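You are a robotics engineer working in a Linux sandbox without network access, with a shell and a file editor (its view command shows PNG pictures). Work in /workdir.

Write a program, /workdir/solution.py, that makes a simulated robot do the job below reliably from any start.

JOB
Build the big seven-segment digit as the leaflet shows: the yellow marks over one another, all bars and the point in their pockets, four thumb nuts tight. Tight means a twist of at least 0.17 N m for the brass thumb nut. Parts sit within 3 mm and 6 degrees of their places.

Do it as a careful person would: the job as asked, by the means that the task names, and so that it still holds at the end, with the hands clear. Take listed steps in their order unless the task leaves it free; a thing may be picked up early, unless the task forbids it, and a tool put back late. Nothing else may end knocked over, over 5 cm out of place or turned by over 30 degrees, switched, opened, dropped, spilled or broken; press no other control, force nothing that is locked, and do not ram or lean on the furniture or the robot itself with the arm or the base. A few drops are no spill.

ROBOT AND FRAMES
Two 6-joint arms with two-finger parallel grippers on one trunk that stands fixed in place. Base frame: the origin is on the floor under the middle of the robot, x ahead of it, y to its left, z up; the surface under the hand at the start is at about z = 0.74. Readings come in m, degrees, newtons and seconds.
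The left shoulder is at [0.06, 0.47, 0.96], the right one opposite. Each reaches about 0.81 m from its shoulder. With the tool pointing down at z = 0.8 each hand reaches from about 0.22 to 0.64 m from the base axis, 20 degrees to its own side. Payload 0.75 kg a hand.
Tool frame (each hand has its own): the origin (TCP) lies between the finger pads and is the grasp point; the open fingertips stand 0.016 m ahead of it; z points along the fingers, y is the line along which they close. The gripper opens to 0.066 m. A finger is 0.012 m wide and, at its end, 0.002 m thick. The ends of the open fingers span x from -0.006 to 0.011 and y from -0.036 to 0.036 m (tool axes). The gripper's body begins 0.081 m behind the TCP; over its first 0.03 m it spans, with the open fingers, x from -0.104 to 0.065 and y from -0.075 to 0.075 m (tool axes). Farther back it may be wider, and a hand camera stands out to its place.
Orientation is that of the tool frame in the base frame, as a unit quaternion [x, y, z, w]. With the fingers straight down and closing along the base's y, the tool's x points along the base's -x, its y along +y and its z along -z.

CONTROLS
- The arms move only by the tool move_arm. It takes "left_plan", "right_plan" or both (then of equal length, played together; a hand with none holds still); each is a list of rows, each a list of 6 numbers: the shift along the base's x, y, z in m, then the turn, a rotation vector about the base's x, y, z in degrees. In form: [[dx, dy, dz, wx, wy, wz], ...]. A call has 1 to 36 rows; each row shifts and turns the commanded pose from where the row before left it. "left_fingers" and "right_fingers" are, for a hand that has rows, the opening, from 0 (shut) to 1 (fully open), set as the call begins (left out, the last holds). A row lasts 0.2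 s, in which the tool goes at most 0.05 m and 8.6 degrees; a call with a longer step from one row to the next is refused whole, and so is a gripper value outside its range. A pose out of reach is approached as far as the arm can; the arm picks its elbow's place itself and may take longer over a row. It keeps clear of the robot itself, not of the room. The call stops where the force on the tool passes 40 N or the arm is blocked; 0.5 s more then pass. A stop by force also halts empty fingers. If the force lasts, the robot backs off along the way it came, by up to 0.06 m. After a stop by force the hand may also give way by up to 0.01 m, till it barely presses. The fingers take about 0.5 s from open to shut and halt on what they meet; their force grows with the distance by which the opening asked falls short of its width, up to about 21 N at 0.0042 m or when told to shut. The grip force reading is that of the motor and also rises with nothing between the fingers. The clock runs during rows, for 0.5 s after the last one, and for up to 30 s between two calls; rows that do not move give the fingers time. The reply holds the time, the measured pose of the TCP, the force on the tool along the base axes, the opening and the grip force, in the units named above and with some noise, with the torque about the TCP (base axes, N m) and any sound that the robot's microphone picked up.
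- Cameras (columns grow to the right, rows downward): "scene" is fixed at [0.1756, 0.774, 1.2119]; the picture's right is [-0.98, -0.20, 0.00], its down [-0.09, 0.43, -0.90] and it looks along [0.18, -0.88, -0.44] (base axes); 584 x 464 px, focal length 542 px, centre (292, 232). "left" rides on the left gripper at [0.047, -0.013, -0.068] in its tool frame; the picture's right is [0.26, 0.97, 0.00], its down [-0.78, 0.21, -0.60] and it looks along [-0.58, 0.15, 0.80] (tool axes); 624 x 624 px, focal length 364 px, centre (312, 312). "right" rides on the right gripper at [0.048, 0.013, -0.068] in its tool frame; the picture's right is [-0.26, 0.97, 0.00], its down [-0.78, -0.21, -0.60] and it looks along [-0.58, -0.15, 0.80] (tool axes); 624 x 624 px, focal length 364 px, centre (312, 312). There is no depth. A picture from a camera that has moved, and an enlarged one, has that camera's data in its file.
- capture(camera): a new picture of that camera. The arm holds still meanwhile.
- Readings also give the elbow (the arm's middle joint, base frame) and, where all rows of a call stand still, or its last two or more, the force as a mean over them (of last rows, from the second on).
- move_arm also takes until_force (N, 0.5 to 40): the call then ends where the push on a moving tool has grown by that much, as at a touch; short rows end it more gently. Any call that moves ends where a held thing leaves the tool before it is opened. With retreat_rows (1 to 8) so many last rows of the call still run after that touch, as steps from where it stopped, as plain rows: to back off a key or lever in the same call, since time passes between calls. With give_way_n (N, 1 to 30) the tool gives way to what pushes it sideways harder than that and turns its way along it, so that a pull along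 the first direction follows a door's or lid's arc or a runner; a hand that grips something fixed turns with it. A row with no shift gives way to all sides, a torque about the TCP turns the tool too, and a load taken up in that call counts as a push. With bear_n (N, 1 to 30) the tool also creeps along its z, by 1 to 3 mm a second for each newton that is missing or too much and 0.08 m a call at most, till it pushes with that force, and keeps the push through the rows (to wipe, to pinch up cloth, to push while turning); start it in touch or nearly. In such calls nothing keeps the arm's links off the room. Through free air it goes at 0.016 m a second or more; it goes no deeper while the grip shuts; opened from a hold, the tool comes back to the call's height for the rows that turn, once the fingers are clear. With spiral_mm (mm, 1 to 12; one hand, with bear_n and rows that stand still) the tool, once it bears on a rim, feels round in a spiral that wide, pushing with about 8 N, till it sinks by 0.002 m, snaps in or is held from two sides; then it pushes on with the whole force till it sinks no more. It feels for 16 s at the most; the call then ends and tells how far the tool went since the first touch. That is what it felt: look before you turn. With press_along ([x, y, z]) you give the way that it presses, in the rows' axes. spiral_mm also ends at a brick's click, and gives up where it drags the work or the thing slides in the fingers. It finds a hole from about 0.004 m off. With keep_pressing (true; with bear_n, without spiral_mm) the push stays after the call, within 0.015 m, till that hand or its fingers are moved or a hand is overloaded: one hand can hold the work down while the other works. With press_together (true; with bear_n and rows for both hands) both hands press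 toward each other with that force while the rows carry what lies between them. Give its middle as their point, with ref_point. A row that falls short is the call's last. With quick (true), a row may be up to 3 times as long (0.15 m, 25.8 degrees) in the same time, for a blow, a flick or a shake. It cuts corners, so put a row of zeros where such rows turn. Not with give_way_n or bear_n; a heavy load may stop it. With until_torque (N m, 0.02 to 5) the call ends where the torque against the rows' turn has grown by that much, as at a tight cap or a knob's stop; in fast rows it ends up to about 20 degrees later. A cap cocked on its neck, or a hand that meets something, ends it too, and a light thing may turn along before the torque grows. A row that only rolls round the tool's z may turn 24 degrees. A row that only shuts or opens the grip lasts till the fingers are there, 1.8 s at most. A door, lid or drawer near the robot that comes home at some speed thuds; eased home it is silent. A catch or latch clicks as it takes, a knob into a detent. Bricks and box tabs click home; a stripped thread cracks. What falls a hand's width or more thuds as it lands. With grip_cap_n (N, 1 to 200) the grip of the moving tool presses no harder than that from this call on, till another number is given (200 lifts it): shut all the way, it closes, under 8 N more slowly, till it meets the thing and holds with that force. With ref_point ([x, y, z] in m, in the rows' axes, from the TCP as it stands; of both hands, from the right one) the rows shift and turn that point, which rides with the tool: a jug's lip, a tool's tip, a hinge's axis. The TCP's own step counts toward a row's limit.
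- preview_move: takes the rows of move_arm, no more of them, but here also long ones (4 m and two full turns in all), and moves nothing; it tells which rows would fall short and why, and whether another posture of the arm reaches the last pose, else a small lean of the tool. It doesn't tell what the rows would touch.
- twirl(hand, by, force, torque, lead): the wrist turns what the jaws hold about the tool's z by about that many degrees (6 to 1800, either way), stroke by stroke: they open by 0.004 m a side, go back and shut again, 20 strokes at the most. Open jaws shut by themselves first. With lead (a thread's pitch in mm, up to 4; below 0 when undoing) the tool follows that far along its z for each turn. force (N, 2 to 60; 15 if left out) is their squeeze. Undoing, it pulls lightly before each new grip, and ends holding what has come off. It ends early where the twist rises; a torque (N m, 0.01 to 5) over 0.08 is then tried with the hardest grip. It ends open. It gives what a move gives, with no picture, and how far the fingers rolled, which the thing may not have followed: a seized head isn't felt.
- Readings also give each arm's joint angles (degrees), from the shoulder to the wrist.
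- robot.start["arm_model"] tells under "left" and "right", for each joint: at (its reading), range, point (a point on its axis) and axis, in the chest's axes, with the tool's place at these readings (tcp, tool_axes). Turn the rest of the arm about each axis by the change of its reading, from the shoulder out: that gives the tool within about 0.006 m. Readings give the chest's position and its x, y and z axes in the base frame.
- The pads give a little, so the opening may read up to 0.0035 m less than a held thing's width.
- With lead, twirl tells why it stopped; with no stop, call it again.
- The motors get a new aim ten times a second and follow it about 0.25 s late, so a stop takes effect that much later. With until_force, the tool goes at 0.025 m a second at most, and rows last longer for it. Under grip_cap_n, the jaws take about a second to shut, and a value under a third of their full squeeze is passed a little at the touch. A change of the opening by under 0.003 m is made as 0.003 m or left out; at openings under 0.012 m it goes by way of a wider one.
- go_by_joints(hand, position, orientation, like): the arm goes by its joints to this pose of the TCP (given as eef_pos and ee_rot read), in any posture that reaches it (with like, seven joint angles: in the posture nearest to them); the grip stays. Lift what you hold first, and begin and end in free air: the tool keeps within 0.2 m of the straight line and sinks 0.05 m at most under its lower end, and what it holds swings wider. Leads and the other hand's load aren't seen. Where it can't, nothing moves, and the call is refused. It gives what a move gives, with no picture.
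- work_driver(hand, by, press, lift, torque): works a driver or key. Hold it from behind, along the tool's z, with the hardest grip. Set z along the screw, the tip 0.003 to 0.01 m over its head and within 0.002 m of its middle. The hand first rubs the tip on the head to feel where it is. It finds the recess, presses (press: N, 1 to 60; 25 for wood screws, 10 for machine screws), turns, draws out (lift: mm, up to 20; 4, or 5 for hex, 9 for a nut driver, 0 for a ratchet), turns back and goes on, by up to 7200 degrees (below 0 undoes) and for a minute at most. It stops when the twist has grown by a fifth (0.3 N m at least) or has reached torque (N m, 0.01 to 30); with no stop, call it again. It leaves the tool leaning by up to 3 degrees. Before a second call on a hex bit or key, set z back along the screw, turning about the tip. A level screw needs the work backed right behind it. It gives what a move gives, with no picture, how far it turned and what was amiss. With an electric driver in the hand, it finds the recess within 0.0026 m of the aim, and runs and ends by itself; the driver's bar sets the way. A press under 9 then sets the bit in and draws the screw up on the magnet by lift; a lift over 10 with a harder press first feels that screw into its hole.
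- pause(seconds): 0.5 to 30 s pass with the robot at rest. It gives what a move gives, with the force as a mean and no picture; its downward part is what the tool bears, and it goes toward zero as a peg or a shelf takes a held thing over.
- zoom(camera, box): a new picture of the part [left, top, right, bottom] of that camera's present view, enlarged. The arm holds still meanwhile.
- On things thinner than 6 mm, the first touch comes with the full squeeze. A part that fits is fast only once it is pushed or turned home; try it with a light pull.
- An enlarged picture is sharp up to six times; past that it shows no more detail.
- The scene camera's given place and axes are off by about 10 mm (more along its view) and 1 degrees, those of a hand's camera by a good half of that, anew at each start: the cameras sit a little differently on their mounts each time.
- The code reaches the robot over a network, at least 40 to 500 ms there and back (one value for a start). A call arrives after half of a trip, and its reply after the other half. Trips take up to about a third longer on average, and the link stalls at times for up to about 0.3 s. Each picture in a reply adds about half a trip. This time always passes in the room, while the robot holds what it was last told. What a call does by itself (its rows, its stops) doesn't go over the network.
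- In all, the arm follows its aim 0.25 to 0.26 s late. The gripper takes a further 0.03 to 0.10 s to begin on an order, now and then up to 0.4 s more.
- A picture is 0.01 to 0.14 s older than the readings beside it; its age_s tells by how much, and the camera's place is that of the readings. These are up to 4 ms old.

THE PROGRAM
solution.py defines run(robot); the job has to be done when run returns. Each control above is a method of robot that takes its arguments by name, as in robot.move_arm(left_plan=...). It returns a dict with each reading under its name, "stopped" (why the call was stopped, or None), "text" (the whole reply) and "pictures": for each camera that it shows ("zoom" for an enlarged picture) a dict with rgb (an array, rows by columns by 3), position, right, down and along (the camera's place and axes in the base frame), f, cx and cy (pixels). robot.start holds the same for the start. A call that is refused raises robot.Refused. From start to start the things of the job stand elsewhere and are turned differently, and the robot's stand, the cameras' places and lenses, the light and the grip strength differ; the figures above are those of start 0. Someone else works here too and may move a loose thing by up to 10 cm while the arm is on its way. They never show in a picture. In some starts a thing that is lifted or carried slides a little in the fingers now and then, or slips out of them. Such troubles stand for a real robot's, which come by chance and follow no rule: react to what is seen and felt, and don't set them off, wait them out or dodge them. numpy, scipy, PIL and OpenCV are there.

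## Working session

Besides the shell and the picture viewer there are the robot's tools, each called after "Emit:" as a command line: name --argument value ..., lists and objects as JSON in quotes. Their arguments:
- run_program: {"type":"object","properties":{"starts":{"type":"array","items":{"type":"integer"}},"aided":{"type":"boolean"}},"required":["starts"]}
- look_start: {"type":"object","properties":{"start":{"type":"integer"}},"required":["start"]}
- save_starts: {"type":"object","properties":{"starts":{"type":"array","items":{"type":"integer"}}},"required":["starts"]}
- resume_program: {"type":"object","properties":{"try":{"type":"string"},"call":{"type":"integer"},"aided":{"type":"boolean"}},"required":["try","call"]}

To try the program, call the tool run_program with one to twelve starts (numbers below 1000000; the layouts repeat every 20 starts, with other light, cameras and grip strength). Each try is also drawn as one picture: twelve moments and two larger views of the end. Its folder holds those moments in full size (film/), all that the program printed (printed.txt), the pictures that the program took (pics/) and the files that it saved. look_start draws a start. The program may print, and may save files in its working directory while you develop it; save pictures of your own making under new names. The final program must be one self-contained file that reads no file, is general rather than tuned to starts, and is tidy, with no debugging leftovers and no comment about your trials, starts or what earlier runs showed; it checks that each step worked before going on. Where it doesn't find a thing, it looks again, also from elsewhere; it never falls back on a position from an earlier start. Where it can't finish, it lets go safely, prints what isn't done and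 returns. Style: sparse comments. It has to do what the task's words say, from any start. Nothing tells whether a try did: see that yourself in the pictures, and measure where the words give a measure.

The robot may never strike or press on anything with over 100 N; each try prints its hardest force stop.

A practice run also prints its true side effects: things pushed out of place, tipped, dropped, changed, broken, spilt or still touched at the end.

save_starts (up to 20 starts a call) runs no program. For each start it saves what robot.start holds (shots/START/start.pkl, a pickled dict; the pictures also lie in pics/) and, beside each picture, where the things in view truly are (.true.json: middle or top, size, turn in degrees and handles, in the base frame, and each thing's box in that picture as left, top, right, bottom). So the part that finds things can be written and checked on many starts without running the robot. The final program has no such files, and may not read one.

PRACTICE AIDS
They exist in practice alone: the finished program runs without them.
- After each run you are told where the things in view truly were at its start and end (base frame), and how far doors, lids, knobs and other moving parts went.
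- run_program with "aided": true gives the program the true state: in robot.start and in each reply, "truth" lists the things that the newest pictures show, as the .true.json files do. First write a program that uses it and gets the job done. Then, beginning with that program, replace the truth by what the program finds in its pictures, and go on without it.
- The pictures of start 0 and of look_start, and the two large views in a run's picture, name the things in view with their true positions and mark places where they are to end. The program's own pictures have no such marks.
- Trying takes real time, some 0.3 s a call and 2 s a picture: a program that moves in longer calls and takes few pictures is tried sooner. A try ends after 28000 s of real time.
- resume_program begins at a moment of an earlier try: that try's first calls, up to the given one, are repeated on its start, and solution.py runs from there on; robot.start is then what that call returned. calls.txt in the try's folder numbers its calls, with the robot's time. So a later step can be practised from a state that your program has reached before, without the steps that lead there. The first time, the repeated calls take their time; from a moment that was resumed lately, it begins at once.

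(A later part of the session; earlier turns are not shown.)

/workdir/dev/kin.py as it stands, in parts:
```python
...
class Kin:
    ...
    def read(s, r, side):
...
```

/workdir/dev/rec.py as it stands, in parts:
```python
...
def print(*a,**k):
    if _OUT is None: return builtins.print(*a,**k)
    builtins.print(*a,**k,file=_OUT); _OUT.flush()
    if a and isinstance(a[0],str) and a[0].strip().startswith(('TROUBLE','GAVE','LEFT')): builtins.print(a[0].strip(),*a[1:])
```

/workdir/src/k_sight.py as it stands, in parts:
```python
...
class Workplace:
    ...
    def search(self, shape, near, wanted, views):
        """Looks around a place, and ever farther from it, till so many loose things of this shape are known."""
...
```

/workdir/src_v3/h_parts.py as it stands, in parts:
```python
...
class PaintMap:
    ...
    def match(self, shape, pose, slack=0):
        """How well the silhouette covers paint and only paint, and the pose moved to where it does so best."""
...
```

```bash
cd /workdir/runs; ls | tail -30; grep -n "strokes\|^firm\|firm [0-9]" 033_start307/out.txt | cut -c1-200; awk '/^strokes/{c++} c==1' 033_start307/out.txt | cut -c1-230 | head -70
```

```text
023_start3
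024_start3
025_start3
026_start0
026_start11
026_start3
026_start7
027_start11
028_start11
029_start11
030_start11
031_start11
032_start200
032_start202
032_start203
032_start204
032_start210
032_start215
033_start301
033_start302
033_start303
033_start304
033_start305
033_start307
033_start308
033_start310
033_start312
033_start315
033_start317
033_start319
42:strokes left -30.0 105 45 c633 [425.2 -34.4] -0.7
73:strokes left -37.5 90 37 c749 [431.  -42.1] -5.1
80:strokes right -30.0 75 30 c780 [434.4 -47.7] -8.7
87:   2730 nut s0.92 [-0.1 -0.1  0. ] z54.3 [][-1.4 -2.1 -3.1 -0.1 0.5 0.0] tw 0.21 as 1.1 w23.8 [-2.2 -1.1 1.0 -0.5 -0.2 -0.1] [ 0.1 -2.6  0. ] [0.32 0.  ] nut s0.80 [ 0.3 -0.   0.5] z54.8 firm 3
93:strokes right -7.5 120 52 c936 [435.9 -51. ] -8.7
117:   2235 nut s0.86 [ 0.1 -0.2  0.2] z54.7 [(-24.0, 0.811)][-3.1 -1.4 -3.3 -0.3 0.5 -0.2] tw 0.45 as 1.4 w23.1 [-0.4 -0.3 1.0 0.2 -0.2 -0.8] [-1. -2.  1.] [0.05 0.  ] nut s0.85 [0.2 0.5 0.1] z54.8 f
121:strokes left 0.0 300 142 c1068 [436.9 -49. ] -9.1
136:   2235 nut s0.98 [ 0.   0.3 -0.1] z55.3 [][-0.7 0.8 -0.6 0.2 0.1 0.0] tw 0.30 as 1.5 w22.1 [0.1 -1.3 -0.7 -0.2 -0.2 -0.4] [ 0.  -0.9 -0.1] [0.64 0.36] nut s0.92 [0.2 0.2 0.9] z56.1 firm 3
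140:strokes right 0.0 300 142 c1170 [436.5 -47.6] -9.2
155:   2235 nut s0.94 [-0.   0.1 -0.1] z54.8 [(-90.0, 0.811)][-0.5 -2.1 -0.4 -0.1 -0.2 -0.3] tw 0.34 as 2.8 w23.8 [0.4 0.7 -0.1 0.6 -0.4 -0.4] [-1.6 -3.   4.6] [0.64 0.36] nut s0.92 [-0.1  0.1  1. ] z
strokes left -30.0 105 45 c633 [425.2 -34.4] -0.7
base s0.91 n52 [0.1 0.1 -0.1 -0.0 -0.0 0.0] nut s0.90 [0.3 0.5 0.1] z60.8 
   0 [0.4 0.4 -1.7 0.5 -0.1 -0.2] tw 0.13 as 2.6 w22.1 [-1.0 -1.3 -1.5 -0.2 0.4 -0.0] [-9.6  5.7  2.2] [0.85 0.55] 
   105 [-0.4 0.4 -0.2 0.4 -0.0 -0.2] tw 0.13 as 0.8 w22.1 [-0.4 1.2 0.3 0.2 0.5 -0.3] [-6.2  2.8  0.4] [0.9 0.6] 
   210 nut s0.85 [ 0.3 -0.3 -0.2] z60.0 [][0.6 0.7 -0.2 0.3 -0.1 0.1] tw 0.08 as 1.1 w22.1 [-0.3 1.2 -0.2 0.2 0.7 0.2] [-5.6  3.4  0.4] [1.   0.78] 
   315 [0.3 1.3 1.0 0.3 0.1 0.1] tw 0.15 as 1.1 w22.1 [-0.4 1.3 0.8 0.1 0.6 0.0] [-6.7  4.5  0.2] [1.02 0.93] 
   420 nut s0.88 [ 0.1 -0.5  0.1] z59.6 [][-0.0 0.7 -0.5 0.6 0.2 -0.0] tw 0.10 as 1.5 w22.1 [-0.5 1.6 -0.2 0.4 0.1 0.4] [-10.1   8.1   1.5] [1.27 1.39] 
   525 [-1.2 2.7 -0.4 0.6 0.1 -0.2] tw 0.11 as 1.4 w23.8 [-0.8 -0.9 1.8 -0.0 0.5 -0.0] [-6.7  3.9  0.4] [0.88 0.56] 
   630 nut s0.83 [ 0.3 -0.   0.1] z59.0 [][0.8 1.9 -0.1 0.4 -0.1 0.1] tw 0.08 as 2.1 w22.1 [-0.8 -0.7 0.5 0.0 0.5 -0.3] [-6.8  6.6  1.2] [0.79 0.34] 
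   735 [0.7 -0.7 0.8 0.4 -0.2 -0.1] tw 0.15 as 3.1 w22.1 [-1.4 -2.2 1.1 0.1 0.1 0.3] [-11.1   8.5   3. ] [1.13 1.04] 
   840 nut s0.81 [ 0.3 -0.1 -0. ] z58.4 [][0.1 2.2 0.8 0.5 0.2 -0.0] tw 0.09 as 0.9 w22.1 [-0.7 1.4 1.0 0.2 0.6 -0.1] [-3.4  2.2  0.8] [1.02 0.95] 
   945 [-1.0 2.1 -0.3 0.5 0.3 -0.0] tw 0.11 as 0.4 w23.8 [-1.1 0.9 -0.3 0.0 0.4 -0.2] [-6.6  3.8  1. ] [0.88 0.68] 
   1050 nut s0.87 [ 0.7 -1.  -0. ] z57.8 [][0.4 0.4 -1.0 0.4 0.2 -0.1] tw 0.13 as 1.1 w23.4 [-0.5 -0.4 -0.4 0.1 0.3 -0.1] [-8.2  6.7  1. ] [0.87 0.58] 
   1155 [-0.2 0.6 0.2 0.4 0.0 0.1] tw 0.11 as 0.4 w22.1 [-0.6 0.1 0.7 0.1 0.4 0.1] [-10.1   7.3   0.7] [1.07 0.98] 
   1260 nut s0.84 [ 0.3 -0.2  0. ] z57.2 [][-0.2 1.8 0.1 0.5 0.0 -0.1] tw 0.13 as 0.5 w23.4 [-0.6 0.5 0.6 -0.3 0.5 0.0] [-7.9  5.7  2. ] [0.89 0.62] 
   1365 [-0.5 1.0 -0.3 0.5 0.0 -0.0] tw 0.14 as 0.2 w23.8 [-0.6 0.8 0.1 -0.1 0.2 0.3] [-8.8  7.1  1.6] [0.95 0.7 ] 
   1470 nut s0.85 [ 0.2 -0.8  0. ] z56.6 [][0.7 0.9 -0.5 0.5 -0.2 0.2] tw 0.12 as 1.7 w22.1 [-0.8 -0.5 -0.1 0.2 0.2 0.3] [-9.5  6.6  0.8] [1.  0.7] 
   1575 [0.1 2.3 0.3 0.4 -0.0 0.2] tw 0.18 as 1.4 w22.1 [-1.2 0.1 0.7 0.0 0.4 0.1] [-7.9  4.7  0.4] [0.87 0.46] 
   1680 nut s0.79 [ 0.2 -1.2 -0. ] z56.0 [][1.1 -0.6 0.1 0.5 -0.1 0.1] tw 0.11 as 1.6 w22.1 [-0.5 -0.0 0.6 0.1 0.4 0.1] [-8.2  5.7  1.4] [1.2  1.11] 
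   1785 [-0.3 2.4 0.5 0.5 0.2 -0.0] tw 0.12 as 0.8 w22.1 [-1.2 0.5 1.0 -0.1 0.7 -0.1] [-7.6  6.6 -0.3] [1.06 0.91] 
   1890 nut s0.81 [ 0.2 -0.7  0.2] z55.7 [][0.3 0.9 0.3 0.5 0.1 0.0] tw 0.05 as 1.1 w23.4 [-0.7 -0.6 0.7 -0.2 0.2 0.4] [-10.1   8.7   1.9] [1.14 1.08] 
   1950 [-0.6 1.7 -0.4 0.4 0.3 0.2] tw 0.08 as 1.0 w22.4 [-1.9 1.6 -0.1 0.1 0.4 0.4] [-9.7  8.1  3. ] [1.21 1.23] 
   2010 [-1.0 3.0 -0.3 0.7 0.5 -0.1] tw 0.03 as 1.4 w23.4 [-0.6 -0.5 -0.1 0.0 0.5 0.2] [-8.8  6.4  2.8] [1.04 0.96] 
   2070 [-1.2 1.0 -0.2 0.4 -0.0 -0.1] tw 0.02 as 0.3 w23.8 [-1.1 0.5 0.1 0.1 0.5 0.2] [-2.9  3.1 -0.1] [0.83 0.49] 
   2130 nut s0.87 [ 0.7 -0.7 -0.1] z54.9 [][0.1 -0.2 -0.7 0.3 -0.0 -0.1] tw 0.06 as 0.6 w22.1 [-0.6 -0.4 -0.4 -0.2 0.2 0.3] [-8.   6.   3.1] [0.81 0.38] 
   2190 [-0.6 0.5 -0.2 0.3 -0.2 -0.1] tw 0.02 as 0.6 w22.4 [-0.3 -0.5 0.1 -0.1 0.2 0.2] [-4.   4.3  2.8] [0.67 0.04] 
   2250 [2.3 -0.4 1.3 0.2 -0.3 0.2] tw 0.26 as 2.9 w22.1 [-0.6 -0.3 1.3 -0.2 -0.2 -0.2] [-8.   6.2  3.8] [1.18 1.14] 
   2310 nut s0.89 [-0.4  0.9  0.1] z54.8 [][-0.9 4.2 -0.1 0.6 0.1 0.1] tw 0.05 as 0.3 w22.1 [-0.6 -0.1 0.7 -0.0 0.2 0.4] [-6.8  6.2  2.6] [1.   0.83] 
   2340 [-0.9 1.1 -0.7 0.3 0.1 -0.0] 
TROUBLE the left arm stopped (stopped in row 12 (left hand): the held thing left the tool; the com c737 
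base s0.79 n246 [0.0 0.1 -0.4 -0.1 0.0 -0.0] base s0.88 n122 [0.1 0.0 0.1 0.1 -0.0 0.0] sits s0.99 n93 [0.2 0.1 -4.8 0.6 0.4 4.4] 
```

```bash
cd /workdir/dev; cat t_tr2.py; cat smoke.py
```

```text
import pickle,glob,re,sys,numpy as np
for d in sorted(glob.glob('../runs/'+sys.argv[1]+'_*')):
    L=pickle.load(open(d+'/log.pkl','rb')); t=open(d+'/out.txt').read()
    starts=[(int(re.search(r'c(\d+)',b).group(1)),b) for b in t.split('\nstrokes ')[1:]]
    seq={}
    for i,(n,k,r) in enumerate(L):
        if n not in('capture','zoom'): continue
        T=r.get('truth',[]); ref=[x['yaw'] for x in T if 'board' in x['name']]
        for x in T:
            if 'nut' in x['name'] and .805<x['centre'][2]<.821 and ref:
                key=(x['centre'][0]>[y for y in T if 'board' in y['name']][0]['centre'][0], x['centre'][1]>[y for y in T if 'board' in y['name']][0]['centre'][1])
                seq.setdefault(key,[]).append((i,x['yaw']-ref[0],x['centre'][2]))
    for key,s in seq.items():
        y0=s[0][1]; out=[]; 
        for i,y,z in s:
            v=round((y0-y+180)%360-180)
            if not out or abs(out[-1][1]-v)>0: out.append((i,v))
        blk=[b for c,b in starts if s[0][0]-6<=c<=s[0][0]+12]
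        tw=re.findall(r'tw (\S+) as (\S+)',blk[0])[-3:] if blk else ''
        print(d[-3:],key,blk and blk[0].split()[1],'z0',s[0][2],[v for i,v in out[-7:]],' '.join('/'.join(x) for x in tw))
exec(open("lib.py").read())
import random
name=sys.argv[1]; random.seed(int(sys.argv[2])); RATE=float(sys.argv[3])
L,P=loadrun(name)
class Sim:
    class Refused(Exception): pass
    def __init__(s,start):
        s.start=start; s.width={'left':.066,'right':.066}; s.n=0; s.rows=0; s.twist=0
        for p in start['pictures'].values(): p.setdefault('rgb',np.zeros((624,624,3),'u1'))
    def reply(s):
        r=dict(stopped=None,pictures={}); s.n+=1
        for h in job.hands:
            sd=h.side; q=s.q[sd]; T=h.forward(q)
            r.update({sd+'_joint angles':np.insert(np.degrees(q),2,0).round(1),sd+'_eef_pos':T[:3,3],sd+'_ee_rot':Rotation.from_matrix(T[:3,:3]).as_quat(),sd+'_gripper_width':s.width[sd],sd+'_grasp_force':15,sd+'_force':[0,0,0],sd+'_torque':[0,0,s.twist]})
        return r
    def go_by_joints(s,**k): return s.reply()
    def move_arm(s,**k):
        sd='left' if 'left_plan' in k else 'right'; h=job.hands[sd=='right']
        plan=np.array(k[sd+'_plan']); s.rows+=len(plan)
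        assert np.linalg.norm(plan[:,:3],axis=1).max()<=.05 and np.linalg.norm(plan[:,3:],axis=1).max()<=8.6,plan
        c=h.solve(moved(h.aim,h.shift))+h.offset
        assert np.isfinite(c).all()
        q=s.q[sd]; want=c+h.sag(c); d=want-q
        s.q[sd]=q+np.sign(d)*np.maximum(np.abs(d)-PLAY,0)
        if sd+'_fingers' in k:
            w=k[sd+'_fingers']*.066
            if w==0:
                tip=apply(h.pose,FINGERTIP); t=min(job.world.things,key=lambda t:norm(t.middle-tip)+(.03 if t.shape in PLATES else 0)+(t.shape is BASE))
                w=s.expect
            s.width[sd]=w
        r=s.reply()
        if h.held and random.random()<RATE: r['stopped']='the held thing left the tool'; s.width[sd]=0; r[sd+'_gripper_width']=0
        elif random.random()<RATE/3: r['stopped']='force'
        return r
    def pic(s,camera):
        h=job.hands[camera=='right']; C=h.forward(s.q[camera])@h.nominal_mount
        return dict(rgb=np.zeros((8,8,3),'u1').repeat(78,0).repeat(78,1),f=364,cx=312,cy=312,position=C[:3,3],right=C[:3,0],down=C[:3,1],along=C[:3,2])
    def capture(s,camera): s.n+=1; return dict(pictures={camera:s.pic(camera)})
    def zoom(s,camera,box): s.n+=1; return dict(pictures={'zoom':s.pic(camera)})
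sim=Sim(L[0][2]); job=resumed(Builder,sim,f'/workdir/runs/{name}/step0.ck'); sim.q={h.side:h.q for h in job.hands}
TRUE=[(t.shape,t.pose.copy()) for t in job.world.things]
class Fit:
    def __init__(s,shape,pictures,guess,*a,**k):
        s.shape,s.pose,s.support,s.matches=shape,guess.copy(),(.9 if random.random()>RATE*3 else .3),100
def observe(self,picture,groups=GROUPS):
    for shapes in groups:
        for t in self.world.loose(*shapes):
            if in_view(picture,t,.5) and not any(h.held is t for h in self.hands): self.world.forget(t); self.world.things.append(Thing(t.shape,t.pose))
        for sh in shapes:
            if len(self.world.loose(sh))<self.missing(sh):
                c=[p for s_,p in TRUE if s_ is sh and all(norm(p[:3,3]-t.pose[:3,3])>.01 for t in self.world.loose(sh))]
                if c: self.world.things.append(Thing(sh,random.choice(c)))
Workplace.observe=observe
Workplace.plate_in=lambda self,p,shape: self.world.all(shape)[0].pose if self.world.all(shape) else None
_pick=Carrier.pick
def pick(self,thing,plan,e): sim.expect=plan.width-MM; return _pick(self,thing,plan,e)
Carrier.pick=pick
_stroke=Tightener.stroke
def stroke(self,st,nut,a,b): sim.expect=.023; sim.twist=.3 if nut.turned>2100 else 0; return _stroke(self,st,nut,a,b)
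Tightener.stroke=stroke
_seat=Inspector.seat_shown
def seat_shown(self,place,p):
    seat,fit=_seat(self,place,p)
    return (seat if self.occupant(place) else None),fit
Inspector.seat_shown=seat_shown
Builder.prepare=lambda self: None
checkpoint=lambda *a: None
import io; buf=io.StringIO()
def print(*a,**k):
    builtins.print(*a,**k,file=buf)
    if a and isinstance(a[0],str) and a[0].strip().startswith(('TROUBLE','GAVE','LEFT','strokes','firm')): builtins.print(a[0].strip(),*a[1:],sim.n,sim.rows)
try: job.build()
except Trouble as e: print('GAVE',e)
job.finish()
print('LEFT',[n for n,ps in STEPS if not all(job.done(p) for p in ps)])
open('/tmp/smoke.txt','w').write(buf.getvalue())
```

```bash
cd /workdir/runs; python3 - <<'E'
import re,glob
for d in sorted(glob.glob('033_*')):
    t=open(d+'/out.txt').read()
    for b in t.split('\nstrokes ')[1:]:
        head=b.split('\n')[0].split()
        z0=re.search(r'nut s(\S+) .*? z(\S+)',b)
        rows=[]
        for line in b.split('\n'):
            m=re.match(r'\s+(\d+) ',line)
            if m and int(m.group(1))>=1990:
                z=re.search(r'\] z(\d+\.\d)',line.split(' tw ')[0]); tw=re.search(r'tw (\S+) as (\S+) w(\S+)',line)
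                rows.append(f"{m.group(1)}{'@'+z.group(1) if z else ''}:"+(f"{tw.group(1)[1:] if tw.group(1)[0]=='0' else tw.group(1)}/{tw.group(2)}" if tw else 'X'))
        print(d[-3:],head[0][0],head[1],'z0',z0 and z0.group(2),' '.join(rows))
E
cd ../dev; python3 t_tr2.py 033 | cut -c1-170
```

```text
301 l 0.0 z0 61.1 2025@55.5:.06/0.0 2085:.12/1.1 2145:.48/0.6 2205@55.3:.41/2.4 2235@55.2:.47/0.2
301 r -15.0 z0 61.4 2025:.07/1.1 2085:.44/1.0 2145@55.2:.46/2.0 2175@55.4:.46/0.5
301 l 0.0 z0 61.3 2025@55.3:.09/1.5 2085:.05/0.3 2145:.16/5.3 2205@54.9:.07/3.7 2235@55.1:.10/5.1
301 l 0.0 z0 60.8 2025@55.3:.08/0.3 2085:.09/0.3 2145:.11/4.9 2205@54.8:.07/4.7 2235@54.8:.03/4.3
302 r -15.0 z0 61.0 2025:.05/0.2 2085:.26/0.2 2145@55.2:.46/0.2 2175@55.1:.41/1.8
302 r 0.0 z0 61.3 2025@56.1:.11/0.2 2085:.12/0.5 2145:.40/0.9 2205@55.4:.47/1.1 2235@55.4:.37/2.0
302 r 0.0 z0 61.4 2025@56.0:.05/0.3 2085:.13/0.5 2145:.40/2.0 2205@55.6:.42/3.2 2235@55.4:.40/1.3
302 r 0.0 z0 61.6 2025@56.1:.06/0.5 2085:.12/0.5 2145:.10/0.6 2205:.13/0.6 2265@55.5:.00/4.7 2325@55.4:.18/4.3 2355@55.0:.14/4.0
304 l -37.5 z0 60.2 2010:.06/0.5 2040:.06/0.5 2070:.05/0.5 2100@54.9:.09/0.5 2130:.06/0.9 2160:.05/0.3 2190:.08/0.4 2220:.03/0.8 2250:.03/0.2 2280:.07/0.2 2310@54.3:.20/0.7 2340:-0.02/1.3 2370:.01/0.3 2400:-0.00/0.8 2430:.05/1.2 2460:.02/0.6 2490:.07/0.5 2520@54.3:.11/1.2 2550:.11/1.2 2580:.08/0.2 2610:.12/0.4 2640:.15/0.1 2670:.10/0.8 2700:.11/0.9 2730@54.2:.10/0.7 2760:.12/0.1 2790:.12/1.5 2820:.11/1.4 2850:.15/0.0 2880:.12/0.4 2910:.13/0.7 2940@54.1:.08/0.8 2970:.14/1.4 3000:.11/1.2 3030:.10/1.6 3060:.09/0.5 3090:.17/0.4 3120:.15/0.5 3150@54.1:.12/0.7 3180:.15/0.9 3210:.08/0.8
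304 r -30.0 z0 60.3 2010:.07/0.8 2070:.03/1.2 2130@54.5:.06/1.0 2190:.16/1.4 2250:.05/2.6 2310:X
304 r -30.0 z0 54.4 2370:.06/1.4 2415:.11/0.9 2460:.01/1.4 2505:.06/0.8 2550:.05/0.9 2595@53.9:.07/1.1 2640:.09/4.4 2685@54.0:.07/1.0 2715:.09/1.2 2760:.08/0.6 2805:.08/1.2 2850:.15/1.2 2895@54.1:.07/1.9 2940:.05/3.6 2985@53.9:.06/3.7 3015@54.0:.10/1.0 3045@53.9:.13/0.5 3075:.08/1.1 3120:-0.02/1.2 3165:.03/2.9 3210:.11/0.7
304 l 0.0 z0 61.5 2025@55.6:.08/0.2 2085:.14/1.1 2145:.40/1.0 2205@55.2:.38/0.7 2235@55.5:.34/0.6
304 r 0.0 z0 61.2 2025@55.6:.09/0.9 2085:.10/1.0 2145:.24/0.1 2205@55.0:.11/0.4 2235:.20/5.8 2295@54.9:.21/5.4 2325@55.0:.21/5.0
305 r -22.5 z0 60.6 2025:.01/1.1 2085:.05/1.5 2145@54.9:.22/1.1 2205@54.3:.29/0.4 2235@54.4:.23/2.3
305 r 0.0 z0 61.1 2025@55.7:.09/0.3 2085:.09/0.2 2145:.28/0.2 2205@55.0:.26/0.6 2235@55.1:.27/0.4
305 r 0.0 z0 60.9 2025@55.0:.04/0.6 2085:.04/1.4 2145:.28/1.3 2205@54.6:.28/2.5 2235@54.5:.29/1.6
305 r 0.0 z0 61.8 2025@55.6:.08/1.4 2085:.06/0.2 2145:.33/2.0 2205@55.4:.31/2.4 2235@55.3:.30/1.5
307 l -30.0 z0 60.8 2010:.03/1.4 2070:.02/0.3 2130@54.9:.06/0.6 2190:.02/0.6 2250:.26/2.9 2310@54.8:.05/0.3 2340:X
307 l -37.5 z0 54.6 2400:.05/1.2 2445:.11/0.4 2490:X
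307 r -30.0 z0 54.6 2535:.12/1.9 2580:.10/7.1 2625@54.2:.15/2.2 2655:.25/4.3 2700@54.4:.23/1.6 2730@54.3:.21/1.1
307 r -7.5 z0 60.9 2025:.06/2.1 2085:.10/0.8 2145@54.8:.37/0.6 2205@54.5:.40/1.0 2235@54.7:.45/1.4
307 l 0.0 z0 61.7 2025@55.4:.06/0.0 2085:.05/0.5 2145:.32/0.6 2205@55.4:.35/0.1 2235@55.3:.30/1.5
307 r 0.0 z0 61.7 2025@55.1:.10/0.3 2085:.11/0.6 2145:.35/2.4 2205@54.9:.38/2.4 2235@54.8:.34/2.8
308 l -22.5 z0 60.2 2025:.05/0.4 2085:.26/1.4 2145@54.4:.28/1.0 2175@54.4:.26/1.5
308 r 0.0 z0 60.6 2025@55.0:-0.04/0.5 2085:.07/1.3 2145:.30/2.2 2205@54.6:.32/1.3 2235@54.6:.35/2.8
308 r 0.0 z0 62.1 2025@56.1:.03/0.1 2085:.07/0.8 2145:.41/0.8 2205@55.9:.42/0.5 2235@56.0:.36/1.2
308 r 0.0 z0 61.9 2025@55.8:.03/0.1 2085:.09/1.2 2145:.39/0.8 2205@55.5:.38/1.4 2235@55.4:.33/0.6
310 r -45.0 z0 60.7 2010@54.8:.09/1.5 2040:-0.02/0.8 2070:.04/0.8 2100:.09/0.4 2130:.21/0.2 2160@54.4:.27/0.2 2190@54.2:.24/0.3
310 r -37.5 z0 60.5 2025:.09/0.6 2070:.04/0.3 2115@54.9:.21/1.1 2160@54.4:.24/0.9 2190@54.5:.27/0.3
310 r 0.0 z0 60.7 2025@54.7:.08/1.6 2085:.08/1.9 2145:.29/1.9 2205@54.4:.27/2.0 2235@54.4:.28/1.3
310 r 0.0 z0 61.1 2025@55.1:.08/1.3 2085:.07/0.1 2145:.25/5.5 2205@54.7:.27/6.2 2235@54.9:.26/5.5
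312 r -37.5 z0 60.9 1995:.08/0.4 2040:.11/0.4 2085:.25/0.5 2130@54.5:.10/0.8 2160:.09/1.1 2205:.19/1.0 2250:.15/1.2 2295:.14/1.5 2340@54.4:.14/1.2 2385:.12/1.8 2430:.07/1.0 2475:.18/0.8 2520:.19/0.3 2565@54.5:.14/2.2 2610:X
312 r -45.0 z0 54.9 2610:.12/1.1 2655:.18/0.1 2700:.10/0.9 2745:.11/1.0 2790:.15/3.5 2835@54.8:.09/1.1 2865:.13/0.8 2910:.12/0.9 2955:.26/1.1 3000@54.8:.18/0.3 3030:.24/0.6 3075@54.6:.32/4.7 3105@54.6:.33/3.1
312 r -30.0 z0 60.5 2025:.05/1.2 2085:.25/1.7 2145@54.5:.43/0.6 2175@54.7:.45/0.9
312 r 0.0 z0 61.0 2025@55.4:.09/1.0 2085:.06/1.6 2145:.47/2.4 2205@54.8:.48/2.6 2235@54.9:.49/0.6
312 r 0.0 z0 61.6 2025@55.7:.03/1.0 2085:.10/0.5 2145:.49/1.2 2205@55.5:.49/0.5 2235@55.3:.50/1.3
315 r -45.0 z0 61.1 
315 r -30.0 z0 61.0 2025:.00/0.9 2085:.07/0.2 2145@54.9:.33/1.7 2205@55.0:.43/0.5 2235@54.8:.42/2.3
315 r 0.0 z0 61.8 2025@55.9:.10/0.3 2085:.06/0.2 2145:.32/2.1 2205@55.3:.39/2.3 2235@55.6:.35/1.8
315 r 0.0 z0 61.8 2025@55.4:.07/0.1 2085:.08/0.9 2145:.32/0.5 2205@55.5:.22/1.2 2235@55.4:.18/0.2 2265@55.4:.15/0.3 2295:.23/5.6 2355@55.3:.22/5.5 2385@55.2:.25/5.5
317 l -45.0 z0 60.9 2010@55.8:.05/1.2 2055:.02/1.1 2100:.21/0.4 2145@55.0:.20/0.1 2175@54.8:.16/0.3 2205@54.8:.10/1.2 2235:-0.03/0.8 2280:.03/0.5 2325:.18/4.2 2370@54.4:.09/5.0 2400@55.1:.08/5.1
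317 r -30.0 z0 60.8 2025:.03/0.2 2070:.08/0.6 2115@54.6:.41/0.5 2160@54.5:.39/0.5 2190@54.2:.28/0.9
317 l 0.0 z0 61.8 2025@55.9:.08/0.5 2085:.12/0.3 2145:.45/0.7 2205@55.8:.35/1.7 2235@55.9:.47/1.9
317 r 0.0 z0 61.2 2025@55.3:.09/1.5 2085:.09/0.1 2145:.26/2.9 2205@55.0:.26/3.0 2235@54.9:.40/1.9
319 r -37.5 z0 61.0 2010@55.1:.19/0.4 2055:-0.02/0.9 2100:-0.05/2.5 2145:.13/3.5 2190@55.1:-0.03/0.2 2220:-0.05/1.0 2265:-0.07/0.6 2310:-0.04/0.1 2355:.18/4.6 2400@55.0:-0.02/1.0 2430:-0.03/0.3 2475:.27/6.8
319 r -37.5 z0 55.2 2520:.08/0.5 2565:.12/0.3 2610:.09/0.6 2655:.10/3.6 2700@54.8:.11/1.0 2730:-0.00/3.2 2775:.06/5.7 2820@55.0:.04/0.2 2850:.11/1.2 2895:.13/0.3 2940:.09/1.6 2985:.13/0.5 3030@55.2:.01/3.3 3075:.12/0.3 3120:.17/0.7 3165:.03/4.0 3210@55.1:.15/0.4
319 r -22.5 z0 61.4 2025:-0.00/0.5 2085:.00/0.5 2145@55.3:.34/1.7 2205@55.2:.30/2.9 2235@55.2:.31/1.2
319 r 0.0 z0 61.7 2025@55.9:.08/0.1 2085:.13/0.2 2145:.33/0.4 2205@55.1:.33/1.6 2235@54.7:.34/0.6
319 r 0.0 z0 61.5 2025@55.9:.06/1.1 2085:.10/1.0 2145:.39/2.1 2205@55.5:.35/1.8 2235@55.6:.38/3.3
301 (True, False) -15.0 z0 0.817 [22, -99, 143, 37, -72, 145, 22] 0.44/1.0 0.46/2.0 0.46/0.5
301 (False, False) 0.0 z0 0.817 [-170, 129, 59, 9, -132, 20, 21] 0.11/4.9 0.07/4.7 0.03/4.3
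302 (False, True) 0.0 z0 0.817 [120, 47, -4, -144, 21, 22, 21] 0.40/2.0 0.42/3.2 0.40/1.3
302 (False, False) 0.0 z0 0.817 [106, 54, -7, -151, 69, 73, 74] 0.00/4.7 0.18/4.3 0.14/4.0
304 (False, True) 0.0 z0 0.817 [112, 62, 2, -128, 15, 16, 15] 0.40/1.0 0.38/0.7 0.34/0.6
304 (False, False) 0.0 z0 0.817 [149, 89, 14, -35, -176, 4, 15] 0.20/5.8 0.21/5.4 0.21/5.0
305 (True, True) -22.5 z0 0.817 [110, 5, -117, 110, -18, 7, 8] 0.22/1.1 0.29/0.4 0.23/2.3
305 (True, False) 0.0 z0 0.817 [-130, 169, 108, 54, -7, -135, 8] 0.28/0.2 0.26/0.6 0.27/0.4
307 (True, False) -7.5 z0 0.818 [132, -8, 23, 24, 23, 24, 23] 0.37/0.6 0.40/1.0 0.45/1.4
307 (False, False) 0.0 z0 0.818 [-180, 120, 49, -1, -141, 21, 23] 0.35/2.4 0.38/2.4 0.34/2.8
307 (False, True) [] z0 0.811 [0] 
308 (True, False) 0.0 z0 0.818 [-2, -144, 13, 14, 13, 14, 13] 0.30/2.2 0.32/1.3 0.35/2.8
308 (False, True) 0.0 z0 0.817 [105, 44, -18, -158, 14, 15, 14] 0.41/0.8 0.42/0.5 0.36/1.2
310 (True, False) -37.5 z0 0.817 [-178, 93, -34, 7, 8, 9, 8] 0.21/1.1 0.24/0.9 0.27/0.3
310 (False, False) 0.0 z0 0.817 [-174, 126, 54, 6, -136, 8, 9] 0.25/5.5 0.27/6.2 0.26/5.5
312 (True, False) -30.0 z0 0.817 [27, 28, 27, 26, 27, 26, 27] 0.25/1.7 0.43/0.6 0.45/0.9
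312 (False, True) 0.0 z0 0.817 [124, 53, -5, -143, 23, 24, 23] 0.47/2.4 0.48/2.6 0.49/0.6
315 (False, True) 0.0 z0 0.817 [175, 105, 56, -3, -130, 32, 33] 0.32/2.1 0.39/2.3 0.35/1.8
315 (False, False) 0.0 z0 0.817 [50, -13, -151, 10, 11, 12, 20] 0.23/5.6 0.22/5.5 0.25/5.5
317 (True, True) [] z0 0.811 [0, -1, 0, -1, 0, -1, 0] 
317 (True, False) -30.0 z0 0.817 [15, -75, -166, 105, -23, 18, 19] 0.41/0.5 0.39/0.5 0.28/0.9
317 (False, True) 0.0 z0 0.818 [178, 120, 60, -1, -140, 21, 22] 0.45/0.7 0.35/1.7 0.47/1.9
319 (True, True) -37.5 z0 0.817 [19, 20, 28, 29, 30, 31, 30] -0.02/1.0 -0.03/0.3 0.27/6.8
319 (True, False) -22.5 z0 0.817 [157, 36, -95, 129, -5, 15, 17] 0.34/1.7 0.30/2.9 0.31/1.2
```

```bash
cd /workdir/runs; grep -n "TROUBLE" 033_*/out.txt | cut -c1-190; grep -n -A8 "^reflector" 033_start304/out.txt | cut -c1-520 | head -40; cat ../dev/t_ns.py ../dev/e.py
```

```text
033_start301/out.txt:42:TROUBLE the left arm stopped (stopped in row 23 (left hand): the held thing left the tool; the com c715 
033_start303/out.txt:3:TROUBLE the right camera could not be calibrated c67 
033_start303/out.txt:5:TROUBLE the right camera could not be calibrated c117 
033_start303/out.txt:7:TROUBLE the right camera could not be calibrated c167 
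033_start303/out.txt:9:TROUBLE the right camera could not be calibrated c217 
033_start303/out.txt:11:TROUBLE the right camera could not be calibrated c267 
033_start303/out.txt:13:TROUBLE the right camera could not be calibrated c317 
033_start303/out.txt:15:TROUBLE the right camera could not be calibrated c367 
033_start303/out.txt:17:TROUBLE the right camera could not be calibrated c417 
033_start303/out.txt:19:TROUBLE the right camera could not be calibrated c467 
033_start303/out.txt:21:TROUBLE the right camera could not be calibrated c517 
033_start303/out.txt:23:TROUBLE the right camera could not be calibrated c567 
033_start303/out.txt:25:TROUBLE the right camera could not be calibrated c617 
033_start303/out.txt:27:TROUBLE the right camera could not be calibrated c667 
033_start303/out.txt:29:TROUBLE the right camera could not be calibrated c717 
033_start303/out.txt:31:TROUBLE the right camera could not be calibrated c767 
033_start304/out.txt:5:TROUBLE the spacer is not where it was c60 
033_start304/out.txt:26:TROUBLE the reflector does not go down c384 
033_start304/out.txt:163:TROUBLE the right arm stopped (stopped in row 12 (right hand): the held thing left the tool; the c c1166 
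033_start304/out.txt:210:TROUBLE the nut has slid too far in the fingers c1377 
033_start307/out.txt:71:TROUBLE the left arm stopped (stopped in row 12 (left hand): the held thing left the tool; the com c737 
033_start307/out.txt:78:TROUBLE the left arm stopped (stopped in row 13 (left hand): the held thing left the tool; the com c767 
033_start312/out.txt:96:TROUBLE cannot convert float NaN to integer c884 ~^^^^^^^^^^^^^^^^^^^^^^^^^^
033_start317/out.txt:30:TROUBLE the bar was missed c474 
033_start317/out.txt:41:TROUBLE the bar is not where it was c610 
033_start317/out.txt:96:TROUBLE the base has moved c905 
033_start317/out.txt:100:TROUBLE the base has moved c934 
033_start317/out.txt:104:TROUBLE the base has moved c961 
033_start319/out.txt:89:TROUBLE the fingers slipped off the nut c943 
21:reflector [0.0, 0.0] c332 right final 1.5 tilt 0 15,15 base s0.96 n287 [-0.7 0.9 0.4 0.0 -0.0 0.3] pick s1.00 [-0.1 -0.2 0.0 0.0 -0.0 0.1] err [0.5 0.6 -0.1 0.2 -0.2 0.0] w21.6/27
22-  grip s0.98 n154 [-0.2 0.1 0.3 -0.1 0.1 -0.2]   grip s0.98 n154 [0.0 -0.0 0.0 -0.0 0.0 -0.0] base s0.00 n0 [-0.0 0.0 -0.3 -0.0 -0.0 0.0] |  grip s0.97 n154 [0.2 0.3 -0.4 -2.5 0.4 -0.9] 
23-  again  grip s0.98 n156 [-0.0 0.0 0.0 0.1 0.0 0.1] base s0.00 n0 [-0.0 0.0 -0.3 -0.0 -0.0 0.0] |  grip s0.98 n155 [-0.0 -0.0 -0.0 -0.0 -0.0 0.1] |  grip s0.99 n156 [0.0 -0.0 -0.0 0.0 0.0 0.1] in [-0.7 0.0 -9.7 -0.4 -0.0 0.1]  grip s0.99 n156 [-0.0 -0.0 -0.0 0.1 -0.0 0.1] off [-0.7 0.1 -9.8 -0.4 -0.2 0.2] 
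24-  again  grip s0.96 n152 [-0.4 -0.5 0.1 4.0 -6.7 0.5] base s0.00 n0 [-0.0 0.0 -0.3 -0.0 -0.0 0.0] [-0.9 0.3,-0.0]|  grip s0.98 n154 [0.1 0.1 0.0 -0.9 1.0 -0.0] 
25-  again
26-TROUBLE the reflector does not go down c384 
27-  grip s0.98 n155 [0.1 0.1 0.1 -0.4 0.9 -0.4] in [0.6 0.0 0.3 -0.1 -0.0 -0.0]  grip s0.98 n155 [0.0 -0.0 0.0 -0.0 0.0 0.0] off [0.6 0.0 0.3 -0.1 -0.0 -0.0] 
28:reflector [0.0, 0.0] c398 right final 2.3 tilt 0 15,15 base s0.96 n289 [-0.2 -0.3 -0.4 0.0 0.0 -0.1] pick s1.00 [-0.2 0.5 0.1 0.2 -0.1 0.1] err [-0.2 -0.5 0.5 -0.0 -0.0 -0.6] w21.6/27
29-  grip s0.98 n153 [-0.1 0.1 0.5 -0.4 0.2 0.2]   grip s0.97 n152 [0.0 -0.0 0.0 -0.0 -0.0 -0.0] base s0.00 n0 [-0.0 0.0 0.0 -0.1 -0.0 0.0] |  grip s0.98 n152 [0.0 -0.0 -0.0 -0.0 0.0 -0.0] |  grip s0.99 n154 [0.0 0.0 0.0 0.0 0.1 0.0] in [-0.2 0.4 -0.1 0.2 -0.4 -0.0]  grip s0.99 n155 [0.1 0.0 -0.0 -0.3 0.3 -0.0] off [-0.2 0.4 -0.1 -0.1 -0.1 0.0] sits s0.99 n258 [0.8 -0.1 0.4 0.2 -0.1 -0.1] checkpoint step3 call 433
30-
31-bar [56.0, 0.0] c437 right final 3.2 tilt 0 30,30 pick s0.99 [-0.0 -0.2 0.2 -0.1 0.6 -0.1] err [0.0 0.4 -0.5 0.1 -0.3 0.5] w13.0/27
32-  grip s0.95 n48 [-0.6 0.5 1.6 -0.7 0.1 -1.0] base s0.93 n184 [0.7 -0.2 0.1 0.0 -0.0 -0.1] |in [0.2 -0.2 -1.2 -0.4 0.2 0.5]  grip s0.94 n46 [0.1 0.3 -0.3 -0.4 0.4 -0.5] off [-0.1 -0.1 -1.5 -0.8 0.8 0.3] sits s0.95 n67 [-0.2 -0.4 1.7 -1.5 0.2 0.1] 
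33-bar [0.0, 0.0] c474 right final 0.7 tilt 0 15,15 pick s0.98 [0.4 -0.2 0.4 -0.4 -0.5 0.0] err [0.5 0.3 -0.7 0.6 -0.3 0.5] w13.0/27
34-  grip s0.98 n48 [-0.3 0.4 0.4 -0.6 0.2 -0.7] base s1.00 n163 [-0.2 0.1 -0.1 0.0 -0.0 -0.2] |in [0.2 -0.6 -1.0 -0.2 -0.0 -0.2]  grip s0.99 n49 [-0.0 -0.1 -0.3 0.2 -0.3 0.1] off [0.4 -0.5 -1.3 0.1 -0.2 -0.2] sits s0.90 n63 [-0.8 0.8 1.5 0.6 1.2 -0.1] 
35-bar [-56.0, 0.0] c502 right final 0.6 tilt 0 0,0 pick s0.98 [0.5 -0.0 -0.6 -0.2 -0.2 -0.1] err [0.4 0.5 -0.0 0.4 -0.2 0.0] w13.0/27
36-  grip s0.95 n53 [0.9 -0.0 1.6 0.6 1.7 -0.1] base s0.92 n138 [-0.3 0.4 0.2 -0.0 0.0 0.1] |in [0.7 0.5 -1.1 0.3 0.1 0.0]  grip s0.92 n49 [-0.2 -0.1 0.0 0.1 -0.1 -0.1] off [0.8 0.6 -1.1 0.4 -0.1 -0.1] sits s0.98 n74 [0.2 -0.2 1.2 1.0 -0.2 0.5] checkpoint step4 call 527
from lib import *
ims=[]
for a in sys.argv[1:]:
    n,ii=a.split(':'); job,L,P=ckload('033_start'+n,'step5')
    for i in map(int,ii.split(',')):
        r=L[i][2]; p=picj(job,r); W=World(); restore(W,r['things']); nut=min([t for t in W.all(NUT) if t.seat is not None],key=lambda t:norm(t.middle-p.eye))
        f=max((Fit(NUT,[p],g,(1,1,1,.3,.3,8),FINE,W.solids(nut)) for g in turned(nut.pose,(0,10,20))),key=lambda f:f.support)
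        u=p.project(nut.middle).astype(int); print(n,i,f.support,f.matches,u)
        x0,y0=np.clip(u-90,0,624-180)
        raw=np.clip(p.rgb*1.4,0,255).astype('u1'); ims+=[raw[y0:y0+180,x0:x0+180],overlay(p,[(NUT,f.pose)],1.4)[y0:y0+180,x0:x0+180]]
tile(ims,'../view/a.jpg',4,400)
from lib import *
# e.py RUN a b : error log
L,P=loadrun(sys.argv[1])
for i in range(int(sys.argv[2]),min(int(sys.argv[3]),len(L))):
    n,k,r=L[i]; sd='left' if 'left_plan' in k else 'right'
    print(i,n[:4],r.get('phase','')[:4],(r['err']*np.repeat([1e3,57.3],3)).round(1) if 'err' in r else '',round(r.get('lag',0)*1e3,1),r.get(sd+'_force',''),np.degrees(r['q']-r['c']-r['sag']).round(1) if 'c' in r else '',r.get('stopped') or '')
```

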